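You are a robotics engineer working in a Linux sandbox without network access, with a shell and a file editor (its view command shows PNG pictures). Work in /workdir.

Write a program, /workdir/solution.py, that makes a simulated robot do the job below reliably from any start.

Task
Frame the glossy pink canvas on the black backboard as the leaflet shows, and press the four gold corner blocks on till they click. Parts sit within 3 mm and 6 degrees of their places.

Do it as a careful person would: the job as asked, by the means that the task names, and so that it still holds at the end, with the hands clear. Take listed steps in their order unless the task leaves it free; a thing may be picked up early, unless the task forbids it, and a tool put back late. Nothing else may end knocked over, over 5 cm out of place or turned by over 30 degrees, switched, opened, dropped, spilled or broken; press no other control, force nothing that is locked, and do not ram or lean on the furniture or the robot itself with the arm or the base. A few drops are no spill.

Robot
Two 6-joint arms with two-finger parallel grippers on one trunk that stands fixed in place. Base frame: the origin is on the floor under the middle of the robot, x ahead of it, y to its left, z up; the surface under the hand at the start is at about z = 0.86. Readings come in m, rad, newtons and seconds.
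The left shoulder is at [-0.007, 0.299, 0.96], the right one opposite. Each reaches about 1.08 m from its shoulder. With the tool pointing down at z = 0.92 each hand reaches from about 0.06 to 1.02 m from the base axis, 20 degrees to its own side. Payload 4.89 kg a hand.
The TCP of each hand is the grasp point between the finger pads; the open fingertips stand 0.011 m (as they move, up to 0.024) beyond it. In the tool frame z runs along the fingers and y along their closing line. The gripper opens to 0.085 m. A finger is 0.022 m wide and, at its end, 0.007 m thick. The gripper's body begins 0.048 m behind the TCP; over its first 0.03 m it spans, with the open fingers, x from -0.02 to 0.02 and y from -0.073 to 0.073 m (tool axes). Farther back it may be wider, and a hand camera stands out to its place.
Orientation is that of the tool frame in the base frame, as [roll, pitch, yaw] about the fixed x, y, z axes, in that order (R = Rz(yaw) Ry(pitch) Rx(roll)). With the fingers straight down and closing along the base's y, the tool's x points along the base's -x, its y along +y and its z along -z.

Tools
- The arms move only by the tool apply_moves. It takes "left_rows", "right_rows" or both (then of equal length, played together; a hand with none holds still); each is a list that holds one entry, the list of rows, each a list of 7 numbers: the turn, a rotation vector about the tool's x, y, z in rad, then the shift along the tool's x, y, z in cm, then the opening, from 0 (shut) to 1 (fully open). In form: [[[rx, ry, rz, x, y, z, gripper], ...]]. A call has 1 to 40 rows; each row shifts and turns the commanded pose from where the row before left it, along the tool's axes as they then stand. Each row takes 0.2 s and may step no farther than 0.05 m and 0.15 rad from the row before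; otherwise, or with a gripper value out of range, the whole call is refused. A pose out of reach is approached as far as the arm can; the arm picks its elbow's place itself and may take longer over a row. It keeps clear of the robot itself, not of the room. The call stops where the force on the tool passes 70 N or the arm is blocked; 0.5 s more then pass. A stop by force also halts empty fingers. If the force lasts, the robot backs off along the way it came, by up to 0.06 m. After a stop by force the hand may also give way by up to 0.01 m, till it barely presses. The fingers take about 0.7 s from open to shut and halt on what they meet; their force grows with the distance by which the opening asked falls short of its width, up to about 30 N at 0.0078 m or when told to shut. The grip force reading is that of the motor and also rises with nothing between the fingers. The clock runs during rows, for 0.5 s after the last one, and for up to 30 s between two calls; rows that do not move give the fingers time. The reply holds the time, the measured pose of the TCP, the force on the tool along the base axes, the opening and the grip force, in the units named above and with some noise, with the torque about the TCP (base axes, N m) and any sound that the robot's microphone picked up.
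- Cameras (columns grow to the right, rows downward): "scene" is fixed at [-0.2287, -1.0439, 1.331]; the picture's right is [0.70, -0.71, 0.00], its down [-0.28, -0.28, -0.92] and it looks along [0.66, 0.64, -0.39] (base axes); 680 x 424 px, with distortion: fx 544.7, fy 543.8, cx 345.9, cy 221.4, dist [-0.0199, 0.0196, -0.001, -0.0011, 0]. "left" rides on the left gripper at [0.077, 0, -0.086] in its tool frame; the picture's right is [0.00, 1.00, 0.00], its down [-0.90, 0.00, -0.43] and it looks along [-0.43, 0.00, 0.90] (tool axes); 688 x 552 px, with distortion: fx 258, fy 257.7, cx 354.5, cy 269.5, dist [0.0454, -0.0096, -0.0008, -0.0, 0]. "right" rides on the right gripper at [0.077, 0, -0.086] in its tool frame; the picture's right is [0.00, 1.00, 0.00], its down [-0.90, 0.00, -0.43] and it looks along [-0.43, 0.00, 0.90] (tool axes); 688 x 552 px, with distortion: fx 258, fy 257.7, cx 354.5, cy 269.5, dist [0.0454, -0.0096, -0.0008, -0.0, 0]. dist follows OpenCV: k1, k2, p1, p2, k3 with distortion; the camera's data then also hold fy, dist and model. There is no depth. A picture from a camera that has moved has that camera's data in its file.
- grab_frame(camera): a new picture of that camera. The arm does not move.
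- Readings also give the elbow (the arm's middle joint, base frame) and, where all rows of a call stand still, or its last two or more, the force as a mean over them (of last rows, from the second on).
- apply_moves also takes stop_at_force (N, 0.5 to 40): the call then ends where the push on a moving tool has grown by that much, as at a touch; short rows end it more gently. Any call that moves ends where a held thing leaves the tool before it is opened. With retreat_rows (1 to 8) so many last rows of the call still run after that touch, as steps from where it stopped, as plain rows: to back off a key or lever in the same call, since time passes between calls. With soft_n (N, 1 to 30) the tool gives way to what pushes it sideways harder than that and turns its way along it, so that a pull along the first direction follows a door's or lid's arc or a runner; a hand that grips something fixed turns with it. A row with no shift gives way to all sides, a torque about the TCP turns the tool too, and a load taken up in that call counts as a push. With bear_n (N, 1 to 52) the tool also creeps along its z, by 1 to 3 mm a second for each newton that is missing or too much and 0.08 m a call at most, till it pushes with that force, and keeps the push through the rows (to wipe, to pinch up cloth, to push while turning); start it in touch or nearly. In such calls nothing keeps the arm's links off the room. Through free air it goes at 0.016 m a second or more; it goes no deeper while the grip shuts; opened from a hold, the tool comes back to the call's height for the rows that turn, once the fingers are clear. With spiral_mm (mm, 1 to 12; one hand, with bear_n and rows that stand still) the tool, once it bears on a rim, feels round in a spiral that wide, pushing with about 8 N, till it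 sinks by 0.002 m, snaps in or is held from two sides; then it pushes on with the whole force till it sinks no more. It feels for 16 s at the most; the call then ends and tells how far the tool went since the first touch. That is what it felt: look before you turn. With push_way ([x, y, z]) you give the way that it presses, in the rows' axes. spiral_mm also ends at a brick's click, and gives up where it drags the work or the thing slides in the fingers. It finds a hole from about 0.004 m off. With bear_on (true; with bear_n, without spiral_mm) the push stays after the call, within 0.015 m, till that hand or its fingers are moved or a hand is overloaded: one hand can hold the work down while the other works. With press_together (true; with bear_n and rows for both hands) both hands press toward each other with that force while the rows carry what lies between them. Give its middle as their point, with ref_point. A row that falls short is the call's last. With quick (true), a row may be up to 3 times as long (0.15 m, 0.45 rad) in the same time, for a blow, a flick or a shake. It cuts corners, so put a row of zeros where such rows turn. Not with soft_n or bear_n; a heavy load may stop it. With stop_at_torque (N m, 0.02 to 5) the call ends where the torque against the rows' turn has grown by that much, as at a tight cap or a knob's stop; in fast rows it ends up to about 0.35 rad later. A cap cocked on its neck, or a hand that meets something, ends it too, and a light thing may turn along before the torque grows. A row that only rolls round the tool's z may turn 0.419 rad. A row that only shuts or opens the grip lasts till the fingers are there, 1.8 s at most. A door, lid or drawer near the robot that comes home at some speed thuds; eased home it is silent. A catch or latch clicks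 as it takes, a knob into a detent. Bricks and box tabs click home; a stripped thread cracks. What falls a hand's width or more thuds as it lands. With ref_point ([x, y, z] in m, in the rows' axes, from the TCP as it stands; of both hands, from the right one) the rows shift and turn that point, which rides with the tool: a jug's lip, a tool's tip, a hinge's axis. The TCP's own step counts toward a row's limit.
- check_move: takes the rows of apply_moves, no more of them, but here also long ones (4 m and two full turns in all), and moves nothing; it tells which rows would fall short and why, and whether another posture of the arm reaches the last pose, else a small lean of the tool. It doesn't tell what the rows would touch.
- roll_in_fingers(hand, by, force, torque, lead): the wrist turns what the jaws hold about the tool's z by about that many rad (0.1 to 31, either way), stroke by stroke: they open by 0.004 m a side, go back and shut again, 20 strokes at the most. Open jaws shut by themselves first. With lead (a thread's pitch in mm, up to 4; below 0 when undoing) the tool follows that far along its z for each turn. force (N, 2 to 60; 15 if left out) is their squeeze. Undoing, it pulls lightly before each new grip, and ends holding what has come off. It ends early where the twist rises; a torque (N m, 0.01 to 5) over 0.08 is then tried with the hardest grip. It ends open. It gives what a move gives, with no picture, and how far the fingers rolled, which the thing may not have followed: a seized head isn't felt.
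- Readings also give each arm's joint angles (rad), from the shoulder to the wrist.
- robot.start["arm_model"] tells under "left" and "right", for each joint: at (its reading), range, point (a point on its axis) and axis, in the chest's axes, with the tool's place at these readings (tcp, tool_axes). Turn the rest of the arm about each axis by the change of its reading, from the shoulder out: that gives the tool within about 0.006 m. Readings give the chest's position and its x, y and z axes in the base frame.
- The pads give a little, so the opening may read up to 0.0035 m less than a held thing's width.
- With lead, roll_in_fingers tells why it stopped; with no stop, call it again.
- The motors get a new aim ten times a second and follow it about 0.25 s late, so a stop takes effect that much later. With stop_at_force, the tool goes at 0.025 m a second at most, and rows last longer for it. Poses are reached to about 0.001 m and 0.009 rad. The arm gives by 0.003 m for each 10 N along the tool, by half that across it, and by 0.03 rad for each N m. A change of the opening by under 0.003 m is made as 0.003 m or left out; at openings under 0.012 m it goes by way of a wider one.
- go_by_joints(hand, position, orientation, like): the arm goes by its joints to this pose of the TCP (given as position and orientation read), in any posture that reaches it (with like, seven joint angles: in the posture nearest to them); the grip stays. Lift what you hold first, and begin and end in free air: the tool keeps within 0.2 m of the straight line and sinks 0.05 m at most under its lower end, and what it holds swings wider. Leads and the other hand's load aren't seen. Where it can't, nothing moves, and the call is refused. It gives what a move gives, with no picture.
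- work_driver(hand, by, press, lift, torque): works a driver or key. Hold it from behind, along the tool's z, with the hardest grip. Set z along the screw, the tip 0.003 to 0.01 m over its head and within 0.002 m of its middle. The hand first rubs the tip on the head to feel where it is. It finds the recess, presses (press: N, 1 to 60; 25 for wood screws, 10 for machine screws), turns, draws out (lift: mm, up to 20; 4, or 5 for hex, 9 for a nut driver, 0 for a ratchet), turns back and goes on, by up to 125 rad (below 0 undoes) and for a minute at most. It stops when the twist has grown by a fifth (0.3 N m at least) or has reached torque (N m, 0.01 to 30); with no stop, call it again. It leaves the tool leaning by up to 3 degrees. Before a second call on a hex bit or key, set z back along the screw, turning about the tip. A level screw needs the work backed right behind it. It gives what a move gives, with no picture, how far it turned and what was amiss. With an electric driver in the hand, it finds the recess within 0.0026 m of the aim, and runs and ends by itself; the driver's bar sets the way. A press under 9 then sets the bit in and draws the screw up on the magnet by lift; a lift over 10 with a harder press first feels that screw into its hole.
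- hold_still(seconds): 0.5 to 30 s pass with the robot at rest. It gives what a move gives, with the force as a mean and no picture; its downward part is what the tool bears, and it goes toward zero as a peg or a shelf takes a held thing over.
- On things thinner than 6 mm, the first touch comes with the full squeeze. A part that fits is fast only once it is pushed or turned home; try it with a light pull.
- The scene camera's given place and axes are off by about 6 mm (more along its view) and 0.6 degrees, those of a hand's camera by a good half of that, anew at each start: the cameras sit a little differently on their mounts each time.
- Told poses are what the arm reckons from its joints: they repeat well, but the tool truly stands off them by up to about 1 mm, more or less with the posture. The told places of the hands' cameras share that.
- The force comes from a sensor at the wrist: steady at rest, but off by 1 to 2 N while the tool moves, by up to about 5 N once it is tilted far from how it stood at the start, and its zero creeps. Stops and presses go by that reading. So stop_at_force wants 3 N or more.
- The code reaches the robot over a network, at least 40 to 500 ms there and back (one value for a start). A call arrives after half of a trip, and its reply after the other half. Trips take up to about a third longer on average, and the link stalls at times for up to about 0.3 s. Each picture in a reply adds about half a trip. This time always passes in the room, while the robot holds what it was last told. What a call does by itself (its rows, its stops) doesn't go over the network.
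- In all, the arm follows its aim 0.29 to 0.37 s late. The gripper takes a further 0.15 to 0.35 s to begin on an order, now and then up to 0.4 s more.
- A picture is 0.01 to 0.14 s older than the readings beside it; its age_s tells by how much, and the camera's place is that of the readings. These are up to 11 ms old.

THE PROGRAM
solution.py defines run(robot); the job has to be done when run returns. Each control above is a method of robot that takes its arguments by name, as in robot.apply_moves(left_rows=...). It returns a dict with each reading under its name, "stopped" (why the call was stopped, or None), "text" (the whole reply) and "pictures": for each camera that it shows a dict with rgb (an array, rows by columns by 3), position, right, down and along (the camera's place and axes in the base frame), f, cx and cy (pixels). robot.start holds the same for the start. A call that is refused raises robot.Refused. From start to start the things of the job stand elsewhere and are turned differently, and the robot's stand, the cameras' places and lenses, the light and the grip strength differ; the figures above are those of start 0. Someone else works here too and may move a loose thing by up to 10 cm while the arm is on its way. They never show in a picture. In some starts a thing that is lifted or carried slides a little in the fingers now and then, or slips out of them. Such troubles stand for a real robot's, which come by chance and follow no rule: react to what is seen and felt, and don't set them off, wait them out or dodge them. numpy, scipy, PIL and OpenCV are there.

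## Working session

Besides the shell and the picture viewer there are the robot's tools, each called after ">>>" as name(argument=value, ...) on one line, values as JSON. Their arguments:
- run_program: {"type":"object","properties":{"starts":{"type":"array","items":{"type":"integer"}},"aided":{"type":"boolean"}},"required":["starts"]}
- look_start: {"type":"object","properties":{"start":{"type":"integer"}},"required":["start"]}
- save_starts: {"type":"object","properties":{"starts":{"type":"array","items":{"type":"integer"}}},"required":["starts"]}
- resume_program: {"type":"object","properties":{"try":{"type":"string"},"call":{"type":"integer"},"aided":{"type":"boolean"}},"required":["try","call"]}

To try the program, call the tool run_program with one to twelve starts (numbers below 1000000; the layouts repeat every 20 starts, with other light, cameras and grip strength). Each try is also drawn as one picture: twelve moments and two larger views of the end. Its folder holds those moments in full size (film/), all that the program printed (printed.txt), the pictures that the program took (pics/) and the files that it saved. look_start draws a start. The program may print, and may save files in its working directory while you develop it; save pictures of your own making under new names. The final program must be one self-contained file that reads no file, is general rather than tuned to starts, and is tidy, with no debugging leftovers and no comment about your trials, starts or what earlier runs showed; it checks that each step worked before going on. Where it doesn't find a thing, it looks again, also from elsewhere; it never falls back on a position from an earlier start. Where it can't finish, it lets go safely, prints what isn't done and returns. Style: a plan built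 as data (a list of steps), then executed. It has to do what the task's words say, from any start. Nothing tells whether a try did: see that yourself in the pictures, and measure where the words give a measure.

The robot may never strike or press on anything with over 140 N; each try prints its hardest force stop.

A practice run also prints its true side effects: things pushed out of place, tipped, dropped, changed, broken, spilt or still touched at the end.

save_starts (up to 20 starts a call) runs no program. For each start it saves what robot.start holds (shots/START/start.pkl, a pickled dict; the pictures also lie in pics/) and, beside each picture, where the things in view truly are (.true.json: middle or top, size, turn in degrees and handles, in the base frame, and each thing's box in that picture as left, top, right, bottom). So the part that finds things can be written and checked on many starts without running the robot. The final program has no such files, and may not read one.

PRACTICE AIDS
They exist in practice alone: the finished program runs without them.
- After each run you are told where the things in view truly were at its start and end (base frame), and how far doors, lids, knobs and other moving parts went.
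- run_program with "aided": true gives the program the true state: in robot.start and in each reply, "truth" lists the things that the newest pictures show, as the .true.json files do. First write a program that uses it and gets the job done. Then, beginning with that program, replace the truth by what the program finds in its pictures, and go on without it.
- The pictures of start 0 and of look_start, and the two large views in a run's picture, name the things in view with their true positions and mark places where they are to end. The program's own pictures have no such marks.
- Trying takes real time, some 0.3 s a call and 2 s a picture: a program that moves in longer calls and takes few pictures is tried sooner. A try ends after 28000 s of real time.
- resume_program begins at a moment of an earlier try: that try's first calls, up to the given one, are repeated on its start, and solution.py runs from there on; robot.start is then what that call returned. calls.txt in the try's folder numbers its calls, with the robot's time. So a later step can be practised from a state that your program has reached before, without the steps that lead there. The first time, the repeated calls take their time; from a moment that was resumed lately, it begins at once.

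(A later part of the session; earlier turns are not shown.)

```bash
                yield pose(tips - axes[:, 2] * tip_reach(hold.width), axes), hold, reluctance


def cradle(canvas, squeeze, depth, opening=0.045, tilt=0.22):
    """Both tools' poses with the fingers' edges at two sides of the canvas, that far past its lower edges."""
    edge = pose((0.011, 0, max(depth, 0) - tip_reach(opening)))
    return {hand: canvas @ pose((0, side * (CANVAS_SIDE - squeeze) / 2, max(-depth, 0)), pointing(-side * QUARTER, tilt)) @ edge
            for hand, side in SIDE.items()}


# ---------------------------------------------------------------- the job

SURVEY = [{"left": pose((x, y, z), pointing(0, -0.08)), "right": pose((x, y - 0.6, z), pointing(0, -0.08))}
          for x, z, ys in ((0.47, 1.25, (0.09, 0.3, 0.51)), (0.61, 1.23, (0.51, 0.3, 0.09)), (0.75, 1.18, (0.09, 0.3, 0.51)))
          for y in ys]
PARKED = {hand: pose((0.36, side * 0.42, 1.18), pointing(0)) for hand, side in SIDE.items()}


class Job:
    def __init__(self, robot):
        self.arms = Arms(robot)
        self.board, self.clutter, self.calibrated = None, None, False
        self.mounted = [(BOARD, ITSELF)]
        self.loose = []
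        self.held = {}

    # ------------------------------------------------------------ knowing the table

    def things(self, apart=None):
        """Shapes and poses of all that is known to stand on the table."""
        carried = [part for part, _ in self.held.values()]
        return ([(shape, self.board @ seat) for shape, seat in self.mounted]
                + [(part.kind.shape, part.pose) for part in self.loose if part is not apart and part not in carried])

    def near(self, frame, apart=None):
        return [(shape, place) for shape, place in self.things(apart) if shape.distance(carry(inverse(place), frame[None, :3, 3])) < 0.12]

    def survey(self):
        """Looks the table over and finds the board, the loose parts and the clutter."""
        views = []
        for station in SURVEY:
            self.arms.move_both(station)
            views += [self.arms.look(hand) for hand in HANDS]
        self.arms.move_both(PARKED)
        if not self.calibrated:
            for hand in HANDS:
                learn_table_tone([view for view in views if view.hand == hand])
        self.find_board(views)
        close_views = [] if self.calibrated else self.calibrate()
        self.loose = []
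        for kind in (CANVASES, BARS, BLOCKS, HOLDERS):
            self.find(kind, views)
        if self.of_kind(CANVASES):
            self.loose.append(Part(STANDS, at_height(levelled(self.of_kind(CANVASES)[0].pose), TABLE)))
        else:
            self.find(STANDS, views)
        self.clutter = Clutter(views + close_views, self.things())

    def of_kind(self, kind):
        return [part for part in self.loose if part.kind is kind]

    def find_board(self, views):
        if len(self.mounted) == 1:
            spots = spot(views, BOARD, black, ITSELF, BOARD_TOP, QUARTER, 3)
        else:
            spots = spot(views, CANVAS, pink, CANVAS_SEAT, LEDGE + CANVAS_HEIGHT, QUARTER, 3)
        starts = [at_height(frame, TABLE) for frame, _ in spots]
        starts = [squared_to(frame, 0 if self.board is None else yaw_of(self.board)) for frame in starts]
        fits = [fit(nearest_views(views, frame, 5), self.mounted, frame, CANVASES.doubt) for frame in starts]
        board, share = max(fits, key=lambda found: found[1] * spots[starts.index(found[0])][1] if False else found[1])
        if self.calibrated and share < SEEN:
            raise Setback("the backboard is not to be seen")
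        self.board = at_height(levelled(board), TABLE)

    def calibrate(self):
        """Learns from the bare board how each camera sits on its hand and how the two arms disagree."""
        arms, boards, all_views = self.arms, {}, []
        for hand, side in SIDE.items():
            views, above = [], pose((*self.board[:2, 3], 1.16), pointing(0))
            arms.move(hand, above)
            for heading, tilt, distance in ((side * 1.5, -0.15, 0.21), (0, 0.3, 0.24), (-side * 1.5, -0.15, 0.21)):
                arms.move(hand, eye_on(self.board[:3, 3] + Z * 0.02, distance, heading, tilt))
                views.append(arms.look(hand))
            arms.move(hand, above, PARKED[hand])
            arms.mount[hand][:] = 0
            boards[hand], share = fit(views, self.mounted, self.board, (0.005, 0.005, 0.003, 0.002, 0.002, 0.03),
                                      reaches=(14, 10, 7, 5, 3, 2, 2), mount=arms.mount[hand])
            if share < 0.7:
                arms.mount[hand][:] = 0
                raise Setback("the backboard is not where it was")
            all_views += views
        if gap(*boards.values()) > 0.006:
            raise Setback("the backboard has moved")
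        middle = np.append(np.mean([board[:2, 3] for board in boards.values()], 0), TABLE)
        for hand in HANDS:
            arms.bias[hand][:] = middle - boards[hand][:3, 3]
        self.board, self.calibrated = flat(*middle, np.mean([yaw_of(board) for board in boards.values()])), True
        return all_views

    def find(self, kind, views):
        """Adds the parts of a kind that the pictures show and that are not on the board yet."""
        wanted = kind.count - sum(shape is kind.shape for shape, _ in self.mounted)
        found = []
        for rest, level, period in kind.rests if wanted else ():
            for frame, score in spot(views, kind.shape, kind.tint, rest, level, period, 2 * wanted + 2):
                part = Part(kind, frame)
                best = nearest_views(views, part.pivot, 5)
                part.pose, share = locate(best, [(kind.shape, ITSELF)], frame, part.pivot, kind.doubt, self.near(frame))
                found.append((score * share, part))
        for merit, part in sorted(found, key=lambda item: -item[0]):
            inner = carry(part.pose, kind.shape.skin)
            overlap = max(np.mean(shape.distance(carry(inverse(place), inner)) < -0.003) for shape, place in self.things())
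            twin = any(gap(part.pivot, other.pivot) < 0.017 for other in self.of_kind(kind))
            if merit > 0.4 and overlap < 0.1 and not twin and len(self.of_kind(kind)) < wanted:
                self.loose.append(part)

    def sight_board(self, views, hiding):
        """The board's pose as these pictures have it."""
        others = [*hiding, *self.things()[len(self.mounted):]]
        parts = [(shape, seat) for shape, seat in self.mounted if shape is not CANVAS]
        others += [(shape, self.board @ seat) for shape, seat in self.mounted if shape is CANVAS]
        board, share = fit(views, parts, self.board, BOARD_DOUBT, others, reaches=(12, 8, 6, 4, 3, 2, 2))
        if share < 0.6:
            raise Setback("the backboard is not where it was")
        self.board = at_height(levelled(board), TABLE)
        return board

    # ------------------------------------------------------------ moving among things

    def crowding(self, points, things):
        """How much the points crowd the table, the clutter and the given things; 0 with room all round."""
        margin = np.interp(points[:, 2], (TABLE + 0.04, TABLE + 0.12), (0.008, 0.03))
        total = (ramp(self.clutter.distance(points), margin, 0) ** 2).sum()
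        total += (ramp(points[:, 2], TABLE + 0.003, TABLE - 0.002) ** 2).sum()
        for shape, frame in things:
            local = carry(inverse(frame), points)
            close = ((local > shape.boxes[:, 0].min(0) - 0.005) & (local < shape.boxes[:, 1].max(0) + 0.005)).all(1)
            total += (ramp(shape.distance(local[close]), 0.005, -0.001) ** 2).sum()
        return total

    def travel(self, hand, goal):
        """Goes up, over and down to the goal, no higher than it takes to pass clear of everything."""
        arms, here = self.arms, self.arms.pose(hand)
        points = hand_points(round(max(arms.opening(hand), arms.grip[hand]), 3))[::3]
        if hand in self.held:
            part, in_tool = self.held[hand]
            points = np.concatenate([points, carry(in_tool, part.kind.shape.skin[::3])])
        points = np.concatenate([points, points[points[:, 2] > 0] + Z * 0.008])
        things = self.things() + [(gripper_shape(0.06), arms.pose(OTHER[hand]))]
        lowest, routes = max(here[2, 3], goal[2, 3]), []
        for height in np.arange(lowest, max(lowest, 1.2) + 0.01, 0.02):
            up, over = at_height(here, height), at_height(goal, height)
            for delay, turning in enumerate(([], [pose(over[:3, 3], up[:3, :3])], [pose(up[:3, 3], over[:3, :3])])):
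                goals = [up, *turning, over, goal]
                crowding = sum(self.crowding(carry(frame, points), things) for frame in arms.path(hand, goals, 0.015)[1:-1])
                routes.append((crowding + 20 * (height - lowest) + 0.1 * delay, goals))
            if min(cost for cost, _ in routes) < 20 * (height + 0.02 - lowest):
                break
        arms.move(hand, *min(routes, key=lambda route: route[0])[1], step=0.025 if hand in self.held else 0.04)
        if gap(arms.pose(hand), goal) > 0.02:
            raise Setback(f"the {hand} hand does not reach its place")

    def park(self, hand):
        if gap(self.arms.pose(hand), PARKED[hand]) > 0.02:
            self.travel(hand, PARKED[hand])

    # ------------------------------------------------------------ the canvas

    def lay_canvas(self):
        """Carries the canvas between both hands and lets it down on the riser."""
        arms, part = self.arms, self.next_part(CANVASES)
        part.pose = squared_to(part.pose, yaw_of(self.board))
        things, points = self.things(part), hand_points(0.045)
        depth = min((0.005, 0.001, -0.004, -0.009), key=lambda depth: -200 * depth + sum(
            self.crowding(carry(tool, points), things) for tool in cradle(part.pose, -0.008, depth).values()))
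        for hand, tool in cradle(part.pose, -0.02, depth).items():
            arms.grip[hand] = 0.045
            self.travel(hand, shifted(tool, Z * 0.07))
        views = [arms.look(hand) for hand in HANDS]
        self.sight(part, views)
        self.sight_board(views, [])
        arms.move_both(cradle(shifted(part.pose, Z * 0.03), -0.008, depth))
        if arms.move_both(cradle(part.pose, -0.008, depth), step=0.003, stop_at_force=5):
            raise Setback("something is in the way beside the canvas")
        grip = CanvasGrip(arms, part.pose, depth)
        try:
            grip.clamp()
            seat = self.board @ CANVAS_SEAT
            height = max(part.pose[2, 3], TABLE + RISER_TOP) + 0.018
            grip.go(at_height(part.pose, height), at_height(seat, height), shifted(seat, Z * 0.015))
            for _ in range(3):
                views = [arms.look(hand) for hand in HANDS]
                canvas = grip.sight(views)
                seat = levelled(self.sight_board(views, [(CANVAS, canvas)]) @ CANVAS_SEAT)
                correction = at_height(seat, canvas[2, 3]) @ inverse(levelled(canvas))
                grip.go(correction @ grip.frame)
                if gap(at_height(seat, canvas[2, 3]), canvas) < 0.0006:
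                    break
            grip.go(shifted(grip.frame, Z * (seat[2, 3] + 0.002 - canvas[2, 3])), feeling=True)
        except Setback:
            grip.put_back()
            raise
        finally:
            grip.release()
        self.mount(part, CANVAS_SEAT, [arms.look(hand) for hand in HANDS])
        for hand in HANDS:
            self.park(hand)

    # ------------------------------------------------------------ picking up

    def next_part(self, kind):
        if not self.of_kind(kind):
            raise Setback(f"no {kind.name} is to be seen")
        return min(self.of_kind(kind), key=lambda part: self.best_grip(part)[0] if kind.holds else 0)

    def best_grip(self, part):
        """The grip that crowds the neighbours least: its cost, the tool's pose, the hold and the opening."""
        things, choices = self.near(part.pose, part), []
        for tool, hold, reluctance in grips(part):
            for spare in (0.018, 0.011):
                points = hand_points(hold.width + spare)
                points = np.concatenate([points, points[::3] - Z * 0.04])
                cost = reluctance + (spare < 0.015) + self.crowding(carry(tool, points), things)
                choices.append((cost, tool, hold, hold.width + spare))
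        if not choices:
            raise Setback(f"the {part.kind.name} lies where it can't be gripped")
        return min(choices, key=lambda choice: choice[0])

    def sight(self, part, views, wide=None):
        """Takes a resting part's pose from close pictures."""
        part.pose, share = locate(views, [(part.kind.shape, ITSELF)], part.pose, part.pivot, part.kind.doubt,
                                  self.near(part.pose, part), wide)
        if share < SEEN:
            raise Setback(f"the {part.kind.name} is not where it was")

    def pick(self, part):
        """Takes a part off the table, with the hand on its side of the board; gives the hand and the hold."""
        arms = self.arms
        hand = "left" if part.pivot[1, 3] > self.board[1, 3] + (0.1 if part.kind is BARS else -0.05) else "right"
        self.park(OTHER[hand])
        _, tool, hold, arms.grip[hand] = self.best_grip(part)
        self.travel(hand, tool @ pose(-Z * 0.09))
        self.sight(part, [arms.look(hand)])
        _, tool, hold, arms.grip[hand] = self.best_grip(part)
        self.travel(hand, tool @ pose(-Z * 0.045))
        before = part.pose
        self.sight(part, [arms.look(hand)])
        tool = shifted(tool, (carry(part.pose, hold.tips) - carry(before, hold.tips)) * (1, 1, 0))
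        arms.move(hand, tool @ pose(-Z * 0.03))
        left = arms.feel(hand, tool)
        if left > 0.006:
            raise Setback(f"something is in the way at the {part.kind.name}")
        if arms.reading["stopped"]:
            arms.back_off(hand, 0.0015)
        self.close_on(hand, part, hold, part.pose)
        arms.back_off(hand, 0.04)
        self.regard(hand)
        return hand, hold

    def close_on(self, hand, part, hold, frame):
        width = self.arms.set_grip(hand, 0)
        if abs(width - hold.width) > 0.003:
            self.arms.set_grip(hand, max(width, hold.width) + 0.01)
            raise Setback(f"the fingers did not close on the {part.kind.name}")
        in_tool = inverse(self.arms.pose(hand)) @ frame
        line = in_tool[:3, :3] @ hold.line
        pitch = np.arctan2(-line[2], line[0])
        tips = carry(in_tool, hold.tips) * (1, 0, 1)
        axes = min((turn(Y * pitch) @ turn(X * k * QUARTER) @ hold.tool(1)[:3, :3].T for k in range(4)),
                   key=lambda axes: norm(rotvec(axes.T @ in_tool[:3, :3])))
        self.held[hand] = part, pose(tips - axes @ hold.tips, axes)

    def regard(self, hand, wide=IN_HAND_SLIDE):
        """Sees how the part sits in the fingers; gives the picture and the part's pose."""
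        part, in_tool = self.held[hand]
        if self.arms.opening(hand) < 0.012:
            raise Setback(f"the {part.kind.name} has slipped out")
        view = self.arms.look(hand)
        frame, share = locate([view], [(part.kind.shape, ITSELF)], view.tool @ in_tool, view.tool @ pose(Z * 0.018),
                              IN_HAND_DOUBT, wide=wide)
        if share < SEEN:
            raise Setback(f"the {part.kind.name} does not sit in the fingers as it should")
        self.held[hand] = part, inverse(view.tool) @ frame
        return view, frame

    def hand_over(self, giver):
        """Passes the part to the other hand, which takes it by the hold that sets it; gives that hand."""
        arms, taker = self.arms, OTHER[giver]
        part, in_tool = self.held[giver]
        giving = inverse(in_tool)
        hold = min((hold for hold in part.kind.holds if hold.sets),
                   key=lambda hold: hold.reluctance + abs(hold.line @ giving[:3, 2]))
        down, across = unit(giving[:3, 2] + hold.way), unit(giving[:3, 2] - hold.way) * SIDE[giver]
        axes = np.array([np.cross(across, down), -across, -down])
        taking = min((hold.tool(flip) for flip in (1, -1)), key=lambda tool: (axes @ tool[:3, 0])[0])
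        points = np.concatenate([carry(tool, hand_points(0.05)) for tool in (giving, taking)])
        places = [(self.board[:3, 3] + (x, y, z), 10 * abs(x) + 10 * abs(y - 0.2) + 30 * z)
                  for x in (0.02, -0.03, 0.07) for y in (0.2, 0.15, 0.25, 0) for z in (0.11, 0.14, 0.18)]
        shown = min(((pose(place - axes @ hold.tips, axes), cost) for place, cost in places),
                    key=lambda item: item[1] + self.crowding(carry(item[0], points), self.things()))[0]
        self.travel(giver, shown @ giving)
        frame = self.regard(giver)[1]
        arms.grip[taker] = hold.width + 0.02
        self.travel(taker, frame @ taking @ pose(-Z * 0.1))
        arms.move(taker, frame @ taking @ pose(-Z * 0.035), step=0.02)
        frame = self.regard(giver)[1]
        frame, share = locate([arms.look(taker)], [(part.kind.shape, ITSELF)], frame, arms.pose(taker) @ pose(Z * 0.055),
                              (0.003, 0.003, 0.002, 0.015, 0.015, 0.015))
        if share < SEEN or arms.feel(taker, frame @ taking) > 0.004:
            raise Setback(f"the {taker} hand does not get at the {part.kind.name}")
        self.close_on(taker, part, hold, frame)
        del self.held[giver]
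        arms.set_grip(giver, arms.opening(giver) + 0.022)
        arms.back_off(giver, 0.07)
        self.park(giver)
        return taker

    # ------------------------------------------------------------ setting in

    def insert(self, hand, seats, outward, peg):
        """Lets the held part down on its pegs, in the one of the equal seats that suits the wrist; gives the seat."""
        arms, (part, in_tool) = self.arms, self.held[hand]
        seat = min(seats, key=lambda seat: abs(swing_and_heading(self.board @ seat @ inverse(in_tool))[1]))
        hover = shifted(self.board @ seat, Z * (peg + 0.006) + self.board[:3, :3] @ outward * 0.006)
        self.travel(hand, at_height(hover, TABLE + BOARD_TOP + BLOCK_HEIGHT + 0.012) @ inverse(in_tool))
        self.regard(hand)
        if arms.feel(hand, hover @ inverse(self.held[hand][1])) > 0.004:
            raise Setback(f"something is in the {part.kind.name}'s way")
        for spiral in (3, 4, 5):
            for wide in (IN_HAND_SLIDE, None, None):
                view, frame = self.regard(hand, wide)
                goal = levelled(self.sight_board([view], [(part.kind.shape, frame)]) @ seat)
                miss = inverse(goal) @ frame
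                goal = goal @ inverse(self.held[hand][1])
                if norm(miss[:2, 3]) < 0.0006 and norm(rotvec(miss)) < 0.015:
                    break
                arms.move(hand, shifted(goal, Z * (peg + 0.004)), step=0.01)
            arms.feel(hand, shifted(goal, -Z * 0.003))
            if arms.pose(hand)[2, 3] - goal[2, 3] > peg - 0.006:
                arms.bear(hand, 12, spiral_mm=spiral)
            view, frame = self.regard(hand)
            miss = inverse(self.sight_board([view], [(part.kind.shape, frame)]) @ seat) @ frame
            if norm(miss[:2, 3]) < 0.003 and miss[2, 3] < peg - 0.005 and norm(rotvec(miss)) < 0.07:
                del self.held[hand]
                part.pose = frame
                arms.set_grip(hand, arms.opening(hand) + 0.011)
                return seat
            arms.move(hand, shifted(goal, Z * (peg + 0.006)), step=0.005)
        raise Setback(f"the {part.kind.name} does not go on")

    def misfit(self, shape, seat, views):
        """By how much a part on the board lies off its seat, as a share of what is allowed, and its pose."""
        place = self.board @ seat
        others = [thing for thing in self.near(place) if gap(thing[1], place) > 0.02 or thing[0] is not shape]
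        frame, share = locate(views, [(shape, ITSELF)], place, pose(carry(place, shape.points.mean(0))),
                              (0.002, 0.002, 0.003, 0.02, 0.02, 0.02), others)
        miss = inverse(self.sight_board(views, [(shape, frame)]) @ seat) @ frame
        return max(norm(miss[:2, 3]) / 0.003, abs(miss[2, 3]) / 0.004, norm(rotvec(miss)) / 0.07, SEEN / max(share, 0.01))

    def mount(self, part, seat, views):
        """Counts a part as set, if the pictures show it in its seat."""
        self.loose.remove(part)
        if self.misfit(part.kind.shape, seat, views) > 1:
            raise Setback(f"the {part.kind.name} does not sit in its place")
        self.mounted.append((part.kind.shape, seat))

    def set_bar(self, side):
        part = self.next_part(BARS)
        hand, hold = self.pick(part)
        seats = [BAR_SEATS[side] @ flat(0, 0, 0, yaw) for yaw in (0, np.pi)]
        seat = self.insert(hand, seats, BAR_SEATS[side][:3, 1], DOWEL_TOP - BOARD_TOP)
        self.arms.back_off(hand, 0.04)
        self.mount(part, seat, [self.arms.look(hand)])

    def set_block(self):
        arms, part = self.arms, self.next_part(BLOCKS)
        hand, hold = self.pick(part)
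        if not hold.sets:
            hand = self.hand_over(hand)
        free = [seat for seat in BLOCK_SEATS if all(gap(seat, taken) > 0.01 for _, taken in self.mounted)]
        corner = min(free, key=lambda seat: gap(self.board @ seat, PARKED[hand]))
        arms.snapped = False
        seat = self.insert(hand, [corner @ flat(0, 0, 0, k * QUARTER) for k in range(4)], corner[:3, :3] @ (X + Y),
                           PIN_TOP - BOARD_TOP)
        arms.back_off(hand, 0.03)
        arms.set_grip(hand, 0)
        heading = swing_and_heading(arms.pose(hand))[1]
        top = pose(carry(self.board @ seat, Z * (BLOCK_HEIGHT + 0.003 + tip_reach(0))), pointing(heading))
        arms.move(hand, shifted(top, Z * 0.014))
        arms.feel(hand, shifted(top, -Z * 0.005), 4)
        for force in (24, 34, 45):
            arms.bear(hand, force)
            if arms.snapped:
                break
        arms.back_off(hand, 0.06)
        if not arms.snapped:
            raise Setback("the corner block does not click")
        self.mount(part, seat, [arms.look(hand)])

    def inspect(self):
        """Looks at the finished frame from both sides."""
        views = []
        for hand, side in SIDE.items():
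            self.park(OTHER[hand])
            self.travel(hand, eye_on(self.board[:3, 3] + Z * 0.04, 0.24, -side * 1.0, 0.25))
            views.append(self.arms.look(hand))
        for shape, seat in self.mounted[1:]:
            if self.misfit(shape, seat, views) > 1:
                raise Setback("a part has left its place")

    # ------------------------------------------------------------ setbacks

    def put_down(self, hand):
        """Sets the held part down on free table, the way up that suits the hold, and lets go."""
        arms, (part, in_tool) = self.arms, self.held[hand]
        rests = [flat(0, 0, TABLE, yaw) @ rest for rest in (ITSELF, *(rest for rest, *_ in part.kind.rests))
                 for yaw in np.arange(8) * np.pi / 4]
        points = np.concatenate([carry(inverse(in_tool), hand_points(0.06)), part.kind.shape.skin * (1.5, 1.5, 1) + Z * 0.004])
        self.held.pop(hand)
        arms.set_grip(hand, arms.opening(hand) + 0.015)

    def free_hands(self):
        """Lets go of everything safely and takes both hands away."""
        arms = self.arms
        for hand in sorted(HANDS, key=lambda hand: hand in self.held):
            if hand in self.held and arms.opening(hand) > 0.012:
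                self.put_down(hand)
            self.held.pop(hand, None)
            if gap(arms.pose(hand), PARKED[hand]) > 0.02:
                if arms.pose(hand)[2, 3] < 1.1:
                    arms.back_off(hand, 0.05)
                if self.clutter:
                    self.park(hand)
                else:
                    arms.move(hand, at_height(arms.pose(hand), 1.18), PARKED[hand])

    def attempt(self, step, arguments, tries=4):
        """Does a step; after a setback it frees the hands, looks the table over again and starts anew."""
        for number in range(tries):
            try:
                if number:
                    self.free_hands()
                if number and step is not Job.survey:
                    self.survey()
                step(self, *arguments)
                return True
            except Setback as setback:
                print("Setback:", setback)
        return False


class CanvasGrip:
    """The canvas clamped lightly between the finger edges of both hands."""
    PUSH, STIFFNESS = 5.0, 900.0

    def __init__(self, arms, frame, depth):
        self.arms, self.frame, self.home, self.depth, self.squeeze = arms, frame, frame, depth, -0.008
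        self.idle = 0.0
        arms.play({hand: [arms.pose(hand)] for hand in HANDS}, rest=3)
        self.idle = self.push()

    def push(self):
        return (self.arms.force("left") - self.arms.force("right")) @ self.frame[:3, 1] / 2 - self.idle

    def shift(self, frames, **options):
        tools = [cradle(frame, self.squeeze, self.depth) for frame in frames]
        paths = {hand: [self.arms.pose(hand)] + [tool[hand] for tool in tools] for hand in HANDS}
        self.frame = frames[-1]
        return self.arms.play(paths, **options)

    def clamp(self):
        """Closes in till the push is right."""
        for _ in range(8):
            if abs(self.push() - self.PUSH) < 1:
                return
            if self.squeeze > 0.014:
                break
            self.squeeze += np.clip((self.PUSH - self.push()) / self.STIFFNESS, -0.002, 0.005)
            self.shift([self.frame], rest=3)
        raise Setback("the canvas is not between the hands")

    def go(self, *goals, feeling=False):
        """Carries the canvas slowly through the goals, minding the push on the way."""
        for goal in goals:
            start, change = self.frame, inverse(self.frame) @ goal
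            count = int(max(gap(start, goal) / 0.004, norm(rotvec(change)) / 0.02)) + 1
            frames = [start @ pose(change[:3, 3] * t, turn(rotvec(change) * t)) for t in np.arange(1, count + 1) / count]
            if feeling:
                self.shift(frames, stop_at_force=5)
                return
            for first in range(0, count, 15):
                self.shift(frames[first:first + 15], rest=3)
                self.clamp()

    def sight(self, views):
        """The canvas's pose; it gives a little between the hands."""
        shapes = [Shape([slab(CANVAS_SIDE, CANVAS_SIDE - give, 0, CANVAS_HEIGHT)]) for give in (0, 0.002, 0.004, 0.006)]
        frame, share = max((fit(views, [(shape, ITSELF)], self.frame, (0.003, 0.003, 0.002, 0.02, 0.02, 0.02)) for shape in shapes),
                           key=lambda found: found[1])
        if share < SEEN:
            raise Setback("the canvas has slipped")
        return frame

    def put_back(self):
        if self.push() > 2:
            height = max(self.frame[2, 3], self.home[2, 3] + 0.018)
            self.go(at_height(self.frame, height), at_height(self.home, height))
            self.go(self.home, feeling=True)

    def release(self):
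        for shift in (lambda side: self.frame[:3, 1] * side * (0.006 + max(self.squeeze, 0) / 2), lambda side: Z * 0.07):
            self.arms.move_both({hand: shifted(self.arms.pose(hand), shift(side)) for hand, side in SIDE.items()}, step=0.01)


PLAN = [("find the parts", Job.survey, ()),
        ("lay the canvas on the riser", Job.lay_canvas, ()),
        *((f"set the {name} bar", Job.set_bar, (side,)) for name, side in (("left", 0), ("far", 3), ("near", 1), ("right", 2))),
        *((f"press corner block {number} on", Job.set_block, ()) for number in (1, 2, 3, 4)),
        ("check the frame", Job.inspect, ())]


def run(robot):
    job = Job(robot)
    for number, (_, step, arguments) in enumerate(PLAN):
        if not job.attempt(step, arguments):
            print("Not done:", "; ".join(words for words, *_ in PLAN[number:]))
            break
    else:
        print("The canvas is framed and the four corner blocks have clicked.")
    job.attempt(Job.free_hands, (), tries=1)
E
python3 - <<'E'
s=open('/workdir/dev/p1_geom.py').read()
s=s.replace("import itertools\n","import itertools\nfrom dataclasses import dataclass\n").replace("lru_cache\n\n","lru_cache\nfrom typing import Callable\n\n",1)
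open('/workdir/dev/p1_geom.py','w').write(s)
s=open('/workdir/dev/p4_job.py').read()
s=s.replace("key=lambda found: found[1] * spots[starts.index(found[0])][1] if False else found[1])","key=lambda found: found[1])")
open('/workdir/dev/p4_job.py','w').write(s)
E
grep -n "heard" ../runs/008_start0/printed.txt | head -3; python3 - <<'E'
import pickle
d=pickle.load(open('/workdir/runs/008_start0/v033.pkl','rb')); print(list(d['reading'].keys()))
E
```

```text
68:   t210 r [301.  -82.2 950.5] e[ 0.1  0.1 -1.2] F[-1.4, -0.9, 18.3] op 0.0 bear_n heard: snap
119:   t262 r [483.  -81.5 950.6] e[-0.2 -0.4 -1. ] F[-3.6, -2.7, 19.4] op 0.0 bear_n heard: snap
['stopped', 'text', 'clock', 'left_position', 'left_orientation', 'left_wrist_force', 'left_torque', 'left_opening', 'left_grip_force', 'left_joint angles', 'left_elbow', 'right_position', 'right_orientation', 'right_wrist_force', 'right_torque', 'right_opening', 'right_grip_force', 'right_joint angles', 'right_elbow', "right joints allow a turn about the tool's z of", 'chest position', 'chest axes', 'truth', 'taken']
```

```bash
cd /workdir/dev; ls -la; cat build.sh; cat p1_geom.py
```

```text
total 176
drwxr-xr-x 2 agent agent  4096 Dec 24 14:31 .
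drwxr-xr-x 9 agent agent  4096 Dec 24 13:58 ..
-rwxr-xr-x 1 agent agent   236 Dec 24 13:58 build.sh
-rw-r--r-- 1 agent agent  1314 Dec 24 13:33 e1.py
-rw-r--r-- 1 agent agent  1329 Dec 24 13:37 e2.py
-rw-r--r-- 1 agent agent  3861 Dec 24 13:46 e3.py
-rw-r--r-- 1 agent agent  1812 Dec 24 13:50 e4.py
-rw-r--r-- 1 agent agent  2795 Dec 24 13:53 e5.py
-rw-r--r-- 1 agent agent  2767 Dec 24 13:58 e6.py
-rw-r--r-- 1 agent agent  6274 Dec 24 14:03 e7.py
-rw-r--r-- 1 agent agent  1342 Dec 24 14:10 e8.py
-rw-r--r-- 1 agent agent  1794 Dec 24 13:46 hooks.py
-rw-r--r-- 1 agent agent   276 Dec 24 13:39 m1.pkl
-rw-r--r-- 1 agent agent  1182 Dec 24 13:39 m1.py
-rw-r--r-- 1 agent agent  1228 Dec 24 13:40 m2.py
-rw-r--r-- 1 agent agent  1000 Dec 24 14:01 m3.py
-rw-r--r-- 1 agent agent  1441 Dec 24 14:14 m4.py
-rw-r--r-- 1 agent agent  1997 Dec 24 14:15 m5.py
-rw-r--r-- 1 agent agent  1029 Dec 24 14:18 m6.py
-rw-r--r-- 1 agent agent   646 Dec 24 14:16 m7.py
-rw-r--r-- 1 agent agent  1318 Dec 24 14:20 m8.py
-rw-r--r-- 1 agent agent   845 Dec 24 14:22 m9.py
-rw-r--r-- 1 agent agent  3635 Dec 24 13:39 meas.py
-rw-r--r-- 1 agent agent   612 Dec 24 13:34 mont.py
-rw-r--r-- 1 agent agent  2181 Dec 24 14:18 off.py
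-rw-r--r-- 1 agent agent  7078 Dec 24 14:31 p1_geom.py
-rw-r--r-- 1 agent agent  9031 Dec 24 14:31 p2_vision.py
-rw-r--r-- 1 agent agent  6285 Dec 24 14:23 p2b_find.py
-rw-r--r-- 1 agent agent  4436 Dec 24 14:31 p3_arms.py
-rw-r--r-- 1 agent agent 31652 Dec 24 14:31 p4_job.py
-rw-r--r-- 1 agent agent  2764 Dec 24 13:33 xbase.py
#!/bin/bash
# build.sh file... : library + given pieces -> solution.py
cd /workdir/dev; L="p1_geom.py p2_vision.py"; [ -f p2b_find.py ] && L="$L p2b_find.py"
cat $L p3_arms.py "$@" > ../solution.py; python3 -m py_compile ../solution.py
"""Frames the canvas: canvas on the riser, four bars on their dowels, four corner blocks on their pins."""
import itertools
from dataclasses import dataclass
from functools import cached_property, lru_cache
from typing import Callable

import cv2
import numpy as np
from scipy import ndimage
from scipy.spatial.transform import Rotation

HANDS = ("left", "right")
OTHER = {"left": "right", "right": "left"}
SIDE = {"left": 1, "right": -1}
TABLE = 0.86
FULL_OPENING = 0.085
QUARTER = np.pi / 2
X, Y, Z = np.eye(3)
DOWN = np.diag([-1.0, 1.0, -1.0])
ITSELF = np.eye(4)


class Setback(Exception):
    """A step did not come out as it should."""


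# ---------------------------------------------------------------- poses

def turn(vector):
    return Rotation.from_rotvec(vector).as_matrix()


def unit(vector):
    return vector / norm(vector)


def rotvec(matrix):
    return Rotation.from_matrix(matrix[:3, :3]).as_rotvec()


def pose(place=(0, 0, 0), axes=np.eye(3)):
    out = np.eye(4)
    out[:3, :3], out[:3, 3] = axes, place
    return out


def flat(x, y, z, yaw):
    return pose((x, y, z), turn(Z * yaw))


def carry(frame, points):
    return points @ frame[:3, :3].T + frame[:3, 3]


def inverse(frame):
    return pose(-frame[:3, :3].T @ frame[:3, 3], frame[:3, :3].T)


def nudged(frame, change):
    """The frame shifted and turned along its own axes."""
    return frame @ pose(change[:3], turn(change[3:]))


def shifted(frame, shift):
    """The frame shifted along the base axes."""
    return pose(shift) @ frame


def at_height(frame, z):
    return shifted(frame, Z * (z - frame[2, 3]))


def yaw_of(frame):
    return np.arctan2(frame[1, 0], frame[0, 0])


def wrapped(angle, period=2 * np.pi):
    return (angle + period / 2) % period - period / 2


def norm(vector):
    return np.linalg.norm(vector, axis=-1)


def ramp(value, low, high):
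    return np.clip((value - low) / (high - low), 0, 1)


def gap(a, b):
    return norm(a[:3, 3] - b[:3, 3])


def pointing(heading, tilt=0.0, lean=0.0):
    """Tool axes: fingers down, camera behind, then tilted toward the heading and leaned sideways."""
    return turn(Z * heading) @ turn(-Y * tilt) @ turn(X * lean) @ DOWN


def swing_and_heading(frame):
    """Splits the tool's axes into a heading and the shortest swing away from straight down."""
    axis = np.cross(-Z, frame[:3, 2])
    swing = axis / max(norm(axis), 1e-9) * np.arctan2(norm(axis), -frame[2, 2])
    return swing, yaw_of(turn(-swing) @ frame[:3, :3] @ DOWN)


# ---------------------------------------------------------------- shapes

def slab(length, width, foot, top, x=0.0, y=0.0):
    return (x - length / 2, y - width / 2, foot), (x + length / 2, y + width / 2, top)


class Shape:
    """A part made of boxes, with points sampled along their edges."""

    def __init__(self, boxes, step=0.005):
        self.boxes = np.array(boxes, float)
        points, along, faces, widths = [], [], [], []
        axes = np.eye(3)
        for box, a, (i, j) in itertools.product(self.boxes, range(3), itertools.product((0, 1), repeat=2)):
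            b, c = (a + 1) % 3, (a + 2) % 3
            size = box[1] - box[0]
            count = int(size[a] / step)
            for k in range(count):
                point = box[0] + size * (axes[a] * (k + 1) / (count + 1) + axes[b] * i + axes[c] * j)
                points.append(point)
                along.append(axes[a])
                faces.append((axes[b] * (2 * i - 1), axes[c] * (2 * j - 1)))
                widths.append((size[c], size[b]))
        self.points, self.along, self.faces, self.widths = map(np.array, (points, along, faces, widths))

    def hides(self, points, eye, margin):
        """Which points lie behind this shape, seen from the eye (all in the shape's frame)."""
        way = eye - points
        way[np.abs(way) < 1e-9] = 1e-9
        a = (self.boxes[:, :1] - margin - points) / way
        b = (self.boxes[:, 1:] + margin - points) / way
        enter, leave = np.minimum(a, b).max(2), np.maximum(a, b).min(2)
        return ((enter < leave) & (leave > 0) & (enter < 1)).any(0)

    @cached_property
    def skin(self):
        """Points all over the boxes' faces."""
        points = []
        for low, high in self.boxes:
            counts = np.ceil((high - low) / np.clip(min(high - low) / 2, 0.004, 0.016)).astype(int) + 1
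            lattice = np.array(list(itertools.product(*map(np.linspace, low, high, counts))))
            points.append(lattice[((lattice == low) | (lattice == high)).any(1)])
        return np.concatenate(points)

    def distance(self, points):
        outside = np.maximum(self.boxes[:, :1] - points, points - self.boxes[:, 1:])
        return (norm(np.maximum(outside, 0)) + np.minimum(outside.max(2), 0)).min(0)


BOARD_TOP, LEDGE, RISER_TOP, PIN_TOP, DOWEL_TOP, PIN_RING = 0.0085, 0.0225, 0.032, 0.0235, 0.0205, 0.091
CANVAS_SIDE, CANVAS_HEIGHT, STAND_HEIGHT = 0.15, 0.018, 0.03
BAR_LENGTH, BAR_WIDTH, BAR_HEIGHT = 0.161, 0.018, 0.046
SHAFT, SHAFT_LENGTH, CAP, BLOCK_HEIGHT = 0.02, 0.046, 0.03, 0.054

BOARD = Shape([slab(0.204, 0.204, 0, BOARD_TOP), slab(0.1, 0.1, BOARD_TOP, LEDGE),
               slab(0.075, 0.075, LEDGE, RISER_TOP)])
CANVAS = Shape([slab(CANVAS_SIDE, CANVAS_SIDE, 0, CANVAS_HEIGHT)])
STAND = Shape([slab(0.1, 0.1, 0, STAND_HEIGHT)])
BAR = Shape([slab(BAR_LENGTH, BAR_WIDTH, 0, BAR_HEIGHT)], 0.003)
BLOCK = Shape([slab(SHAFT, SHAFT, 0, SHAFT_LENGTH), slab(CAP, CAP, SHAFT_LENGTH, BLOCK_HEIGHT)], 0.0025)
HOLDER = Shape([slab(0.208, 0.04, 0, 0.008)] + [slab(0.006, 0.006, 0.008, 0.02, x) for x in (-0.078, -0.026, 0.026, 0.078)],
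               0.0125)

CANVAS_SEAT = flat(0, 0, LEDGE, 0)
BAR_SEATS = [flat(0, 0, 0, k * QUARTER) @ flat(0, PIN_RING, BOARD_TOP, 0) for k in range(4)]
BLOCK_SEATS = [flat(0, 0, 0, k * QUARTER) @ flat(PIN_RING, PIN_RING, BOARD_TOP, 0) for k in range(4)]


def tip_reach(opening):
    """How far the fingertips stand beyond the TCP; they swing on an arc."""
    return np.sqrt(0.057 ** 2 - (opening / 2 - 0.0055) ** 2) - 0.033


@lru_cache(maxsize=None)
def gripper_shape(opening):
    tip, half = tip_reach(opening), opening / 2
    boxes = [((-0.035, -0.035, -0.22), (0.035, 0.035, -0.08)), ((-0.02, -0.04, -0.08), (0.02, 0.04, -0.048)),
             ((-0.06, -0.02, -0.11), (-0.03, 0.02, -0.07))]
    for side in (1, -1):
        for x, inner, outer, back, front in ((0.011, half, half + 0.008, tip - 0.025, tip),
                                             (0.013, half, half + 0.018, tip - 0.045, tip - 0.025),
                                             (0.02, half / 2, half + 0.031, -0.045, tip - 0.045),
                                             (0.02, half / 2, 0.056 + 0.4 * half, -0.09, -0.045)):
            y = sorted((side * inner, side * outer))
            boxes.append(((-x, y[0], back), (x, y[1], front)))
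    return Shape(boxes, 1.0)


CAMERA = np.array([0.077, 0.0, -0.086])
CAMERA_CASE = Shape([(CAMERA - (0.04, 0.014, 0.03), CAMERA + 0.014)], 1.0)


def hand_points(opening):
    return np.concatenate([gripper_shape(opening).skin, CAMERA_CASE.skin])
```

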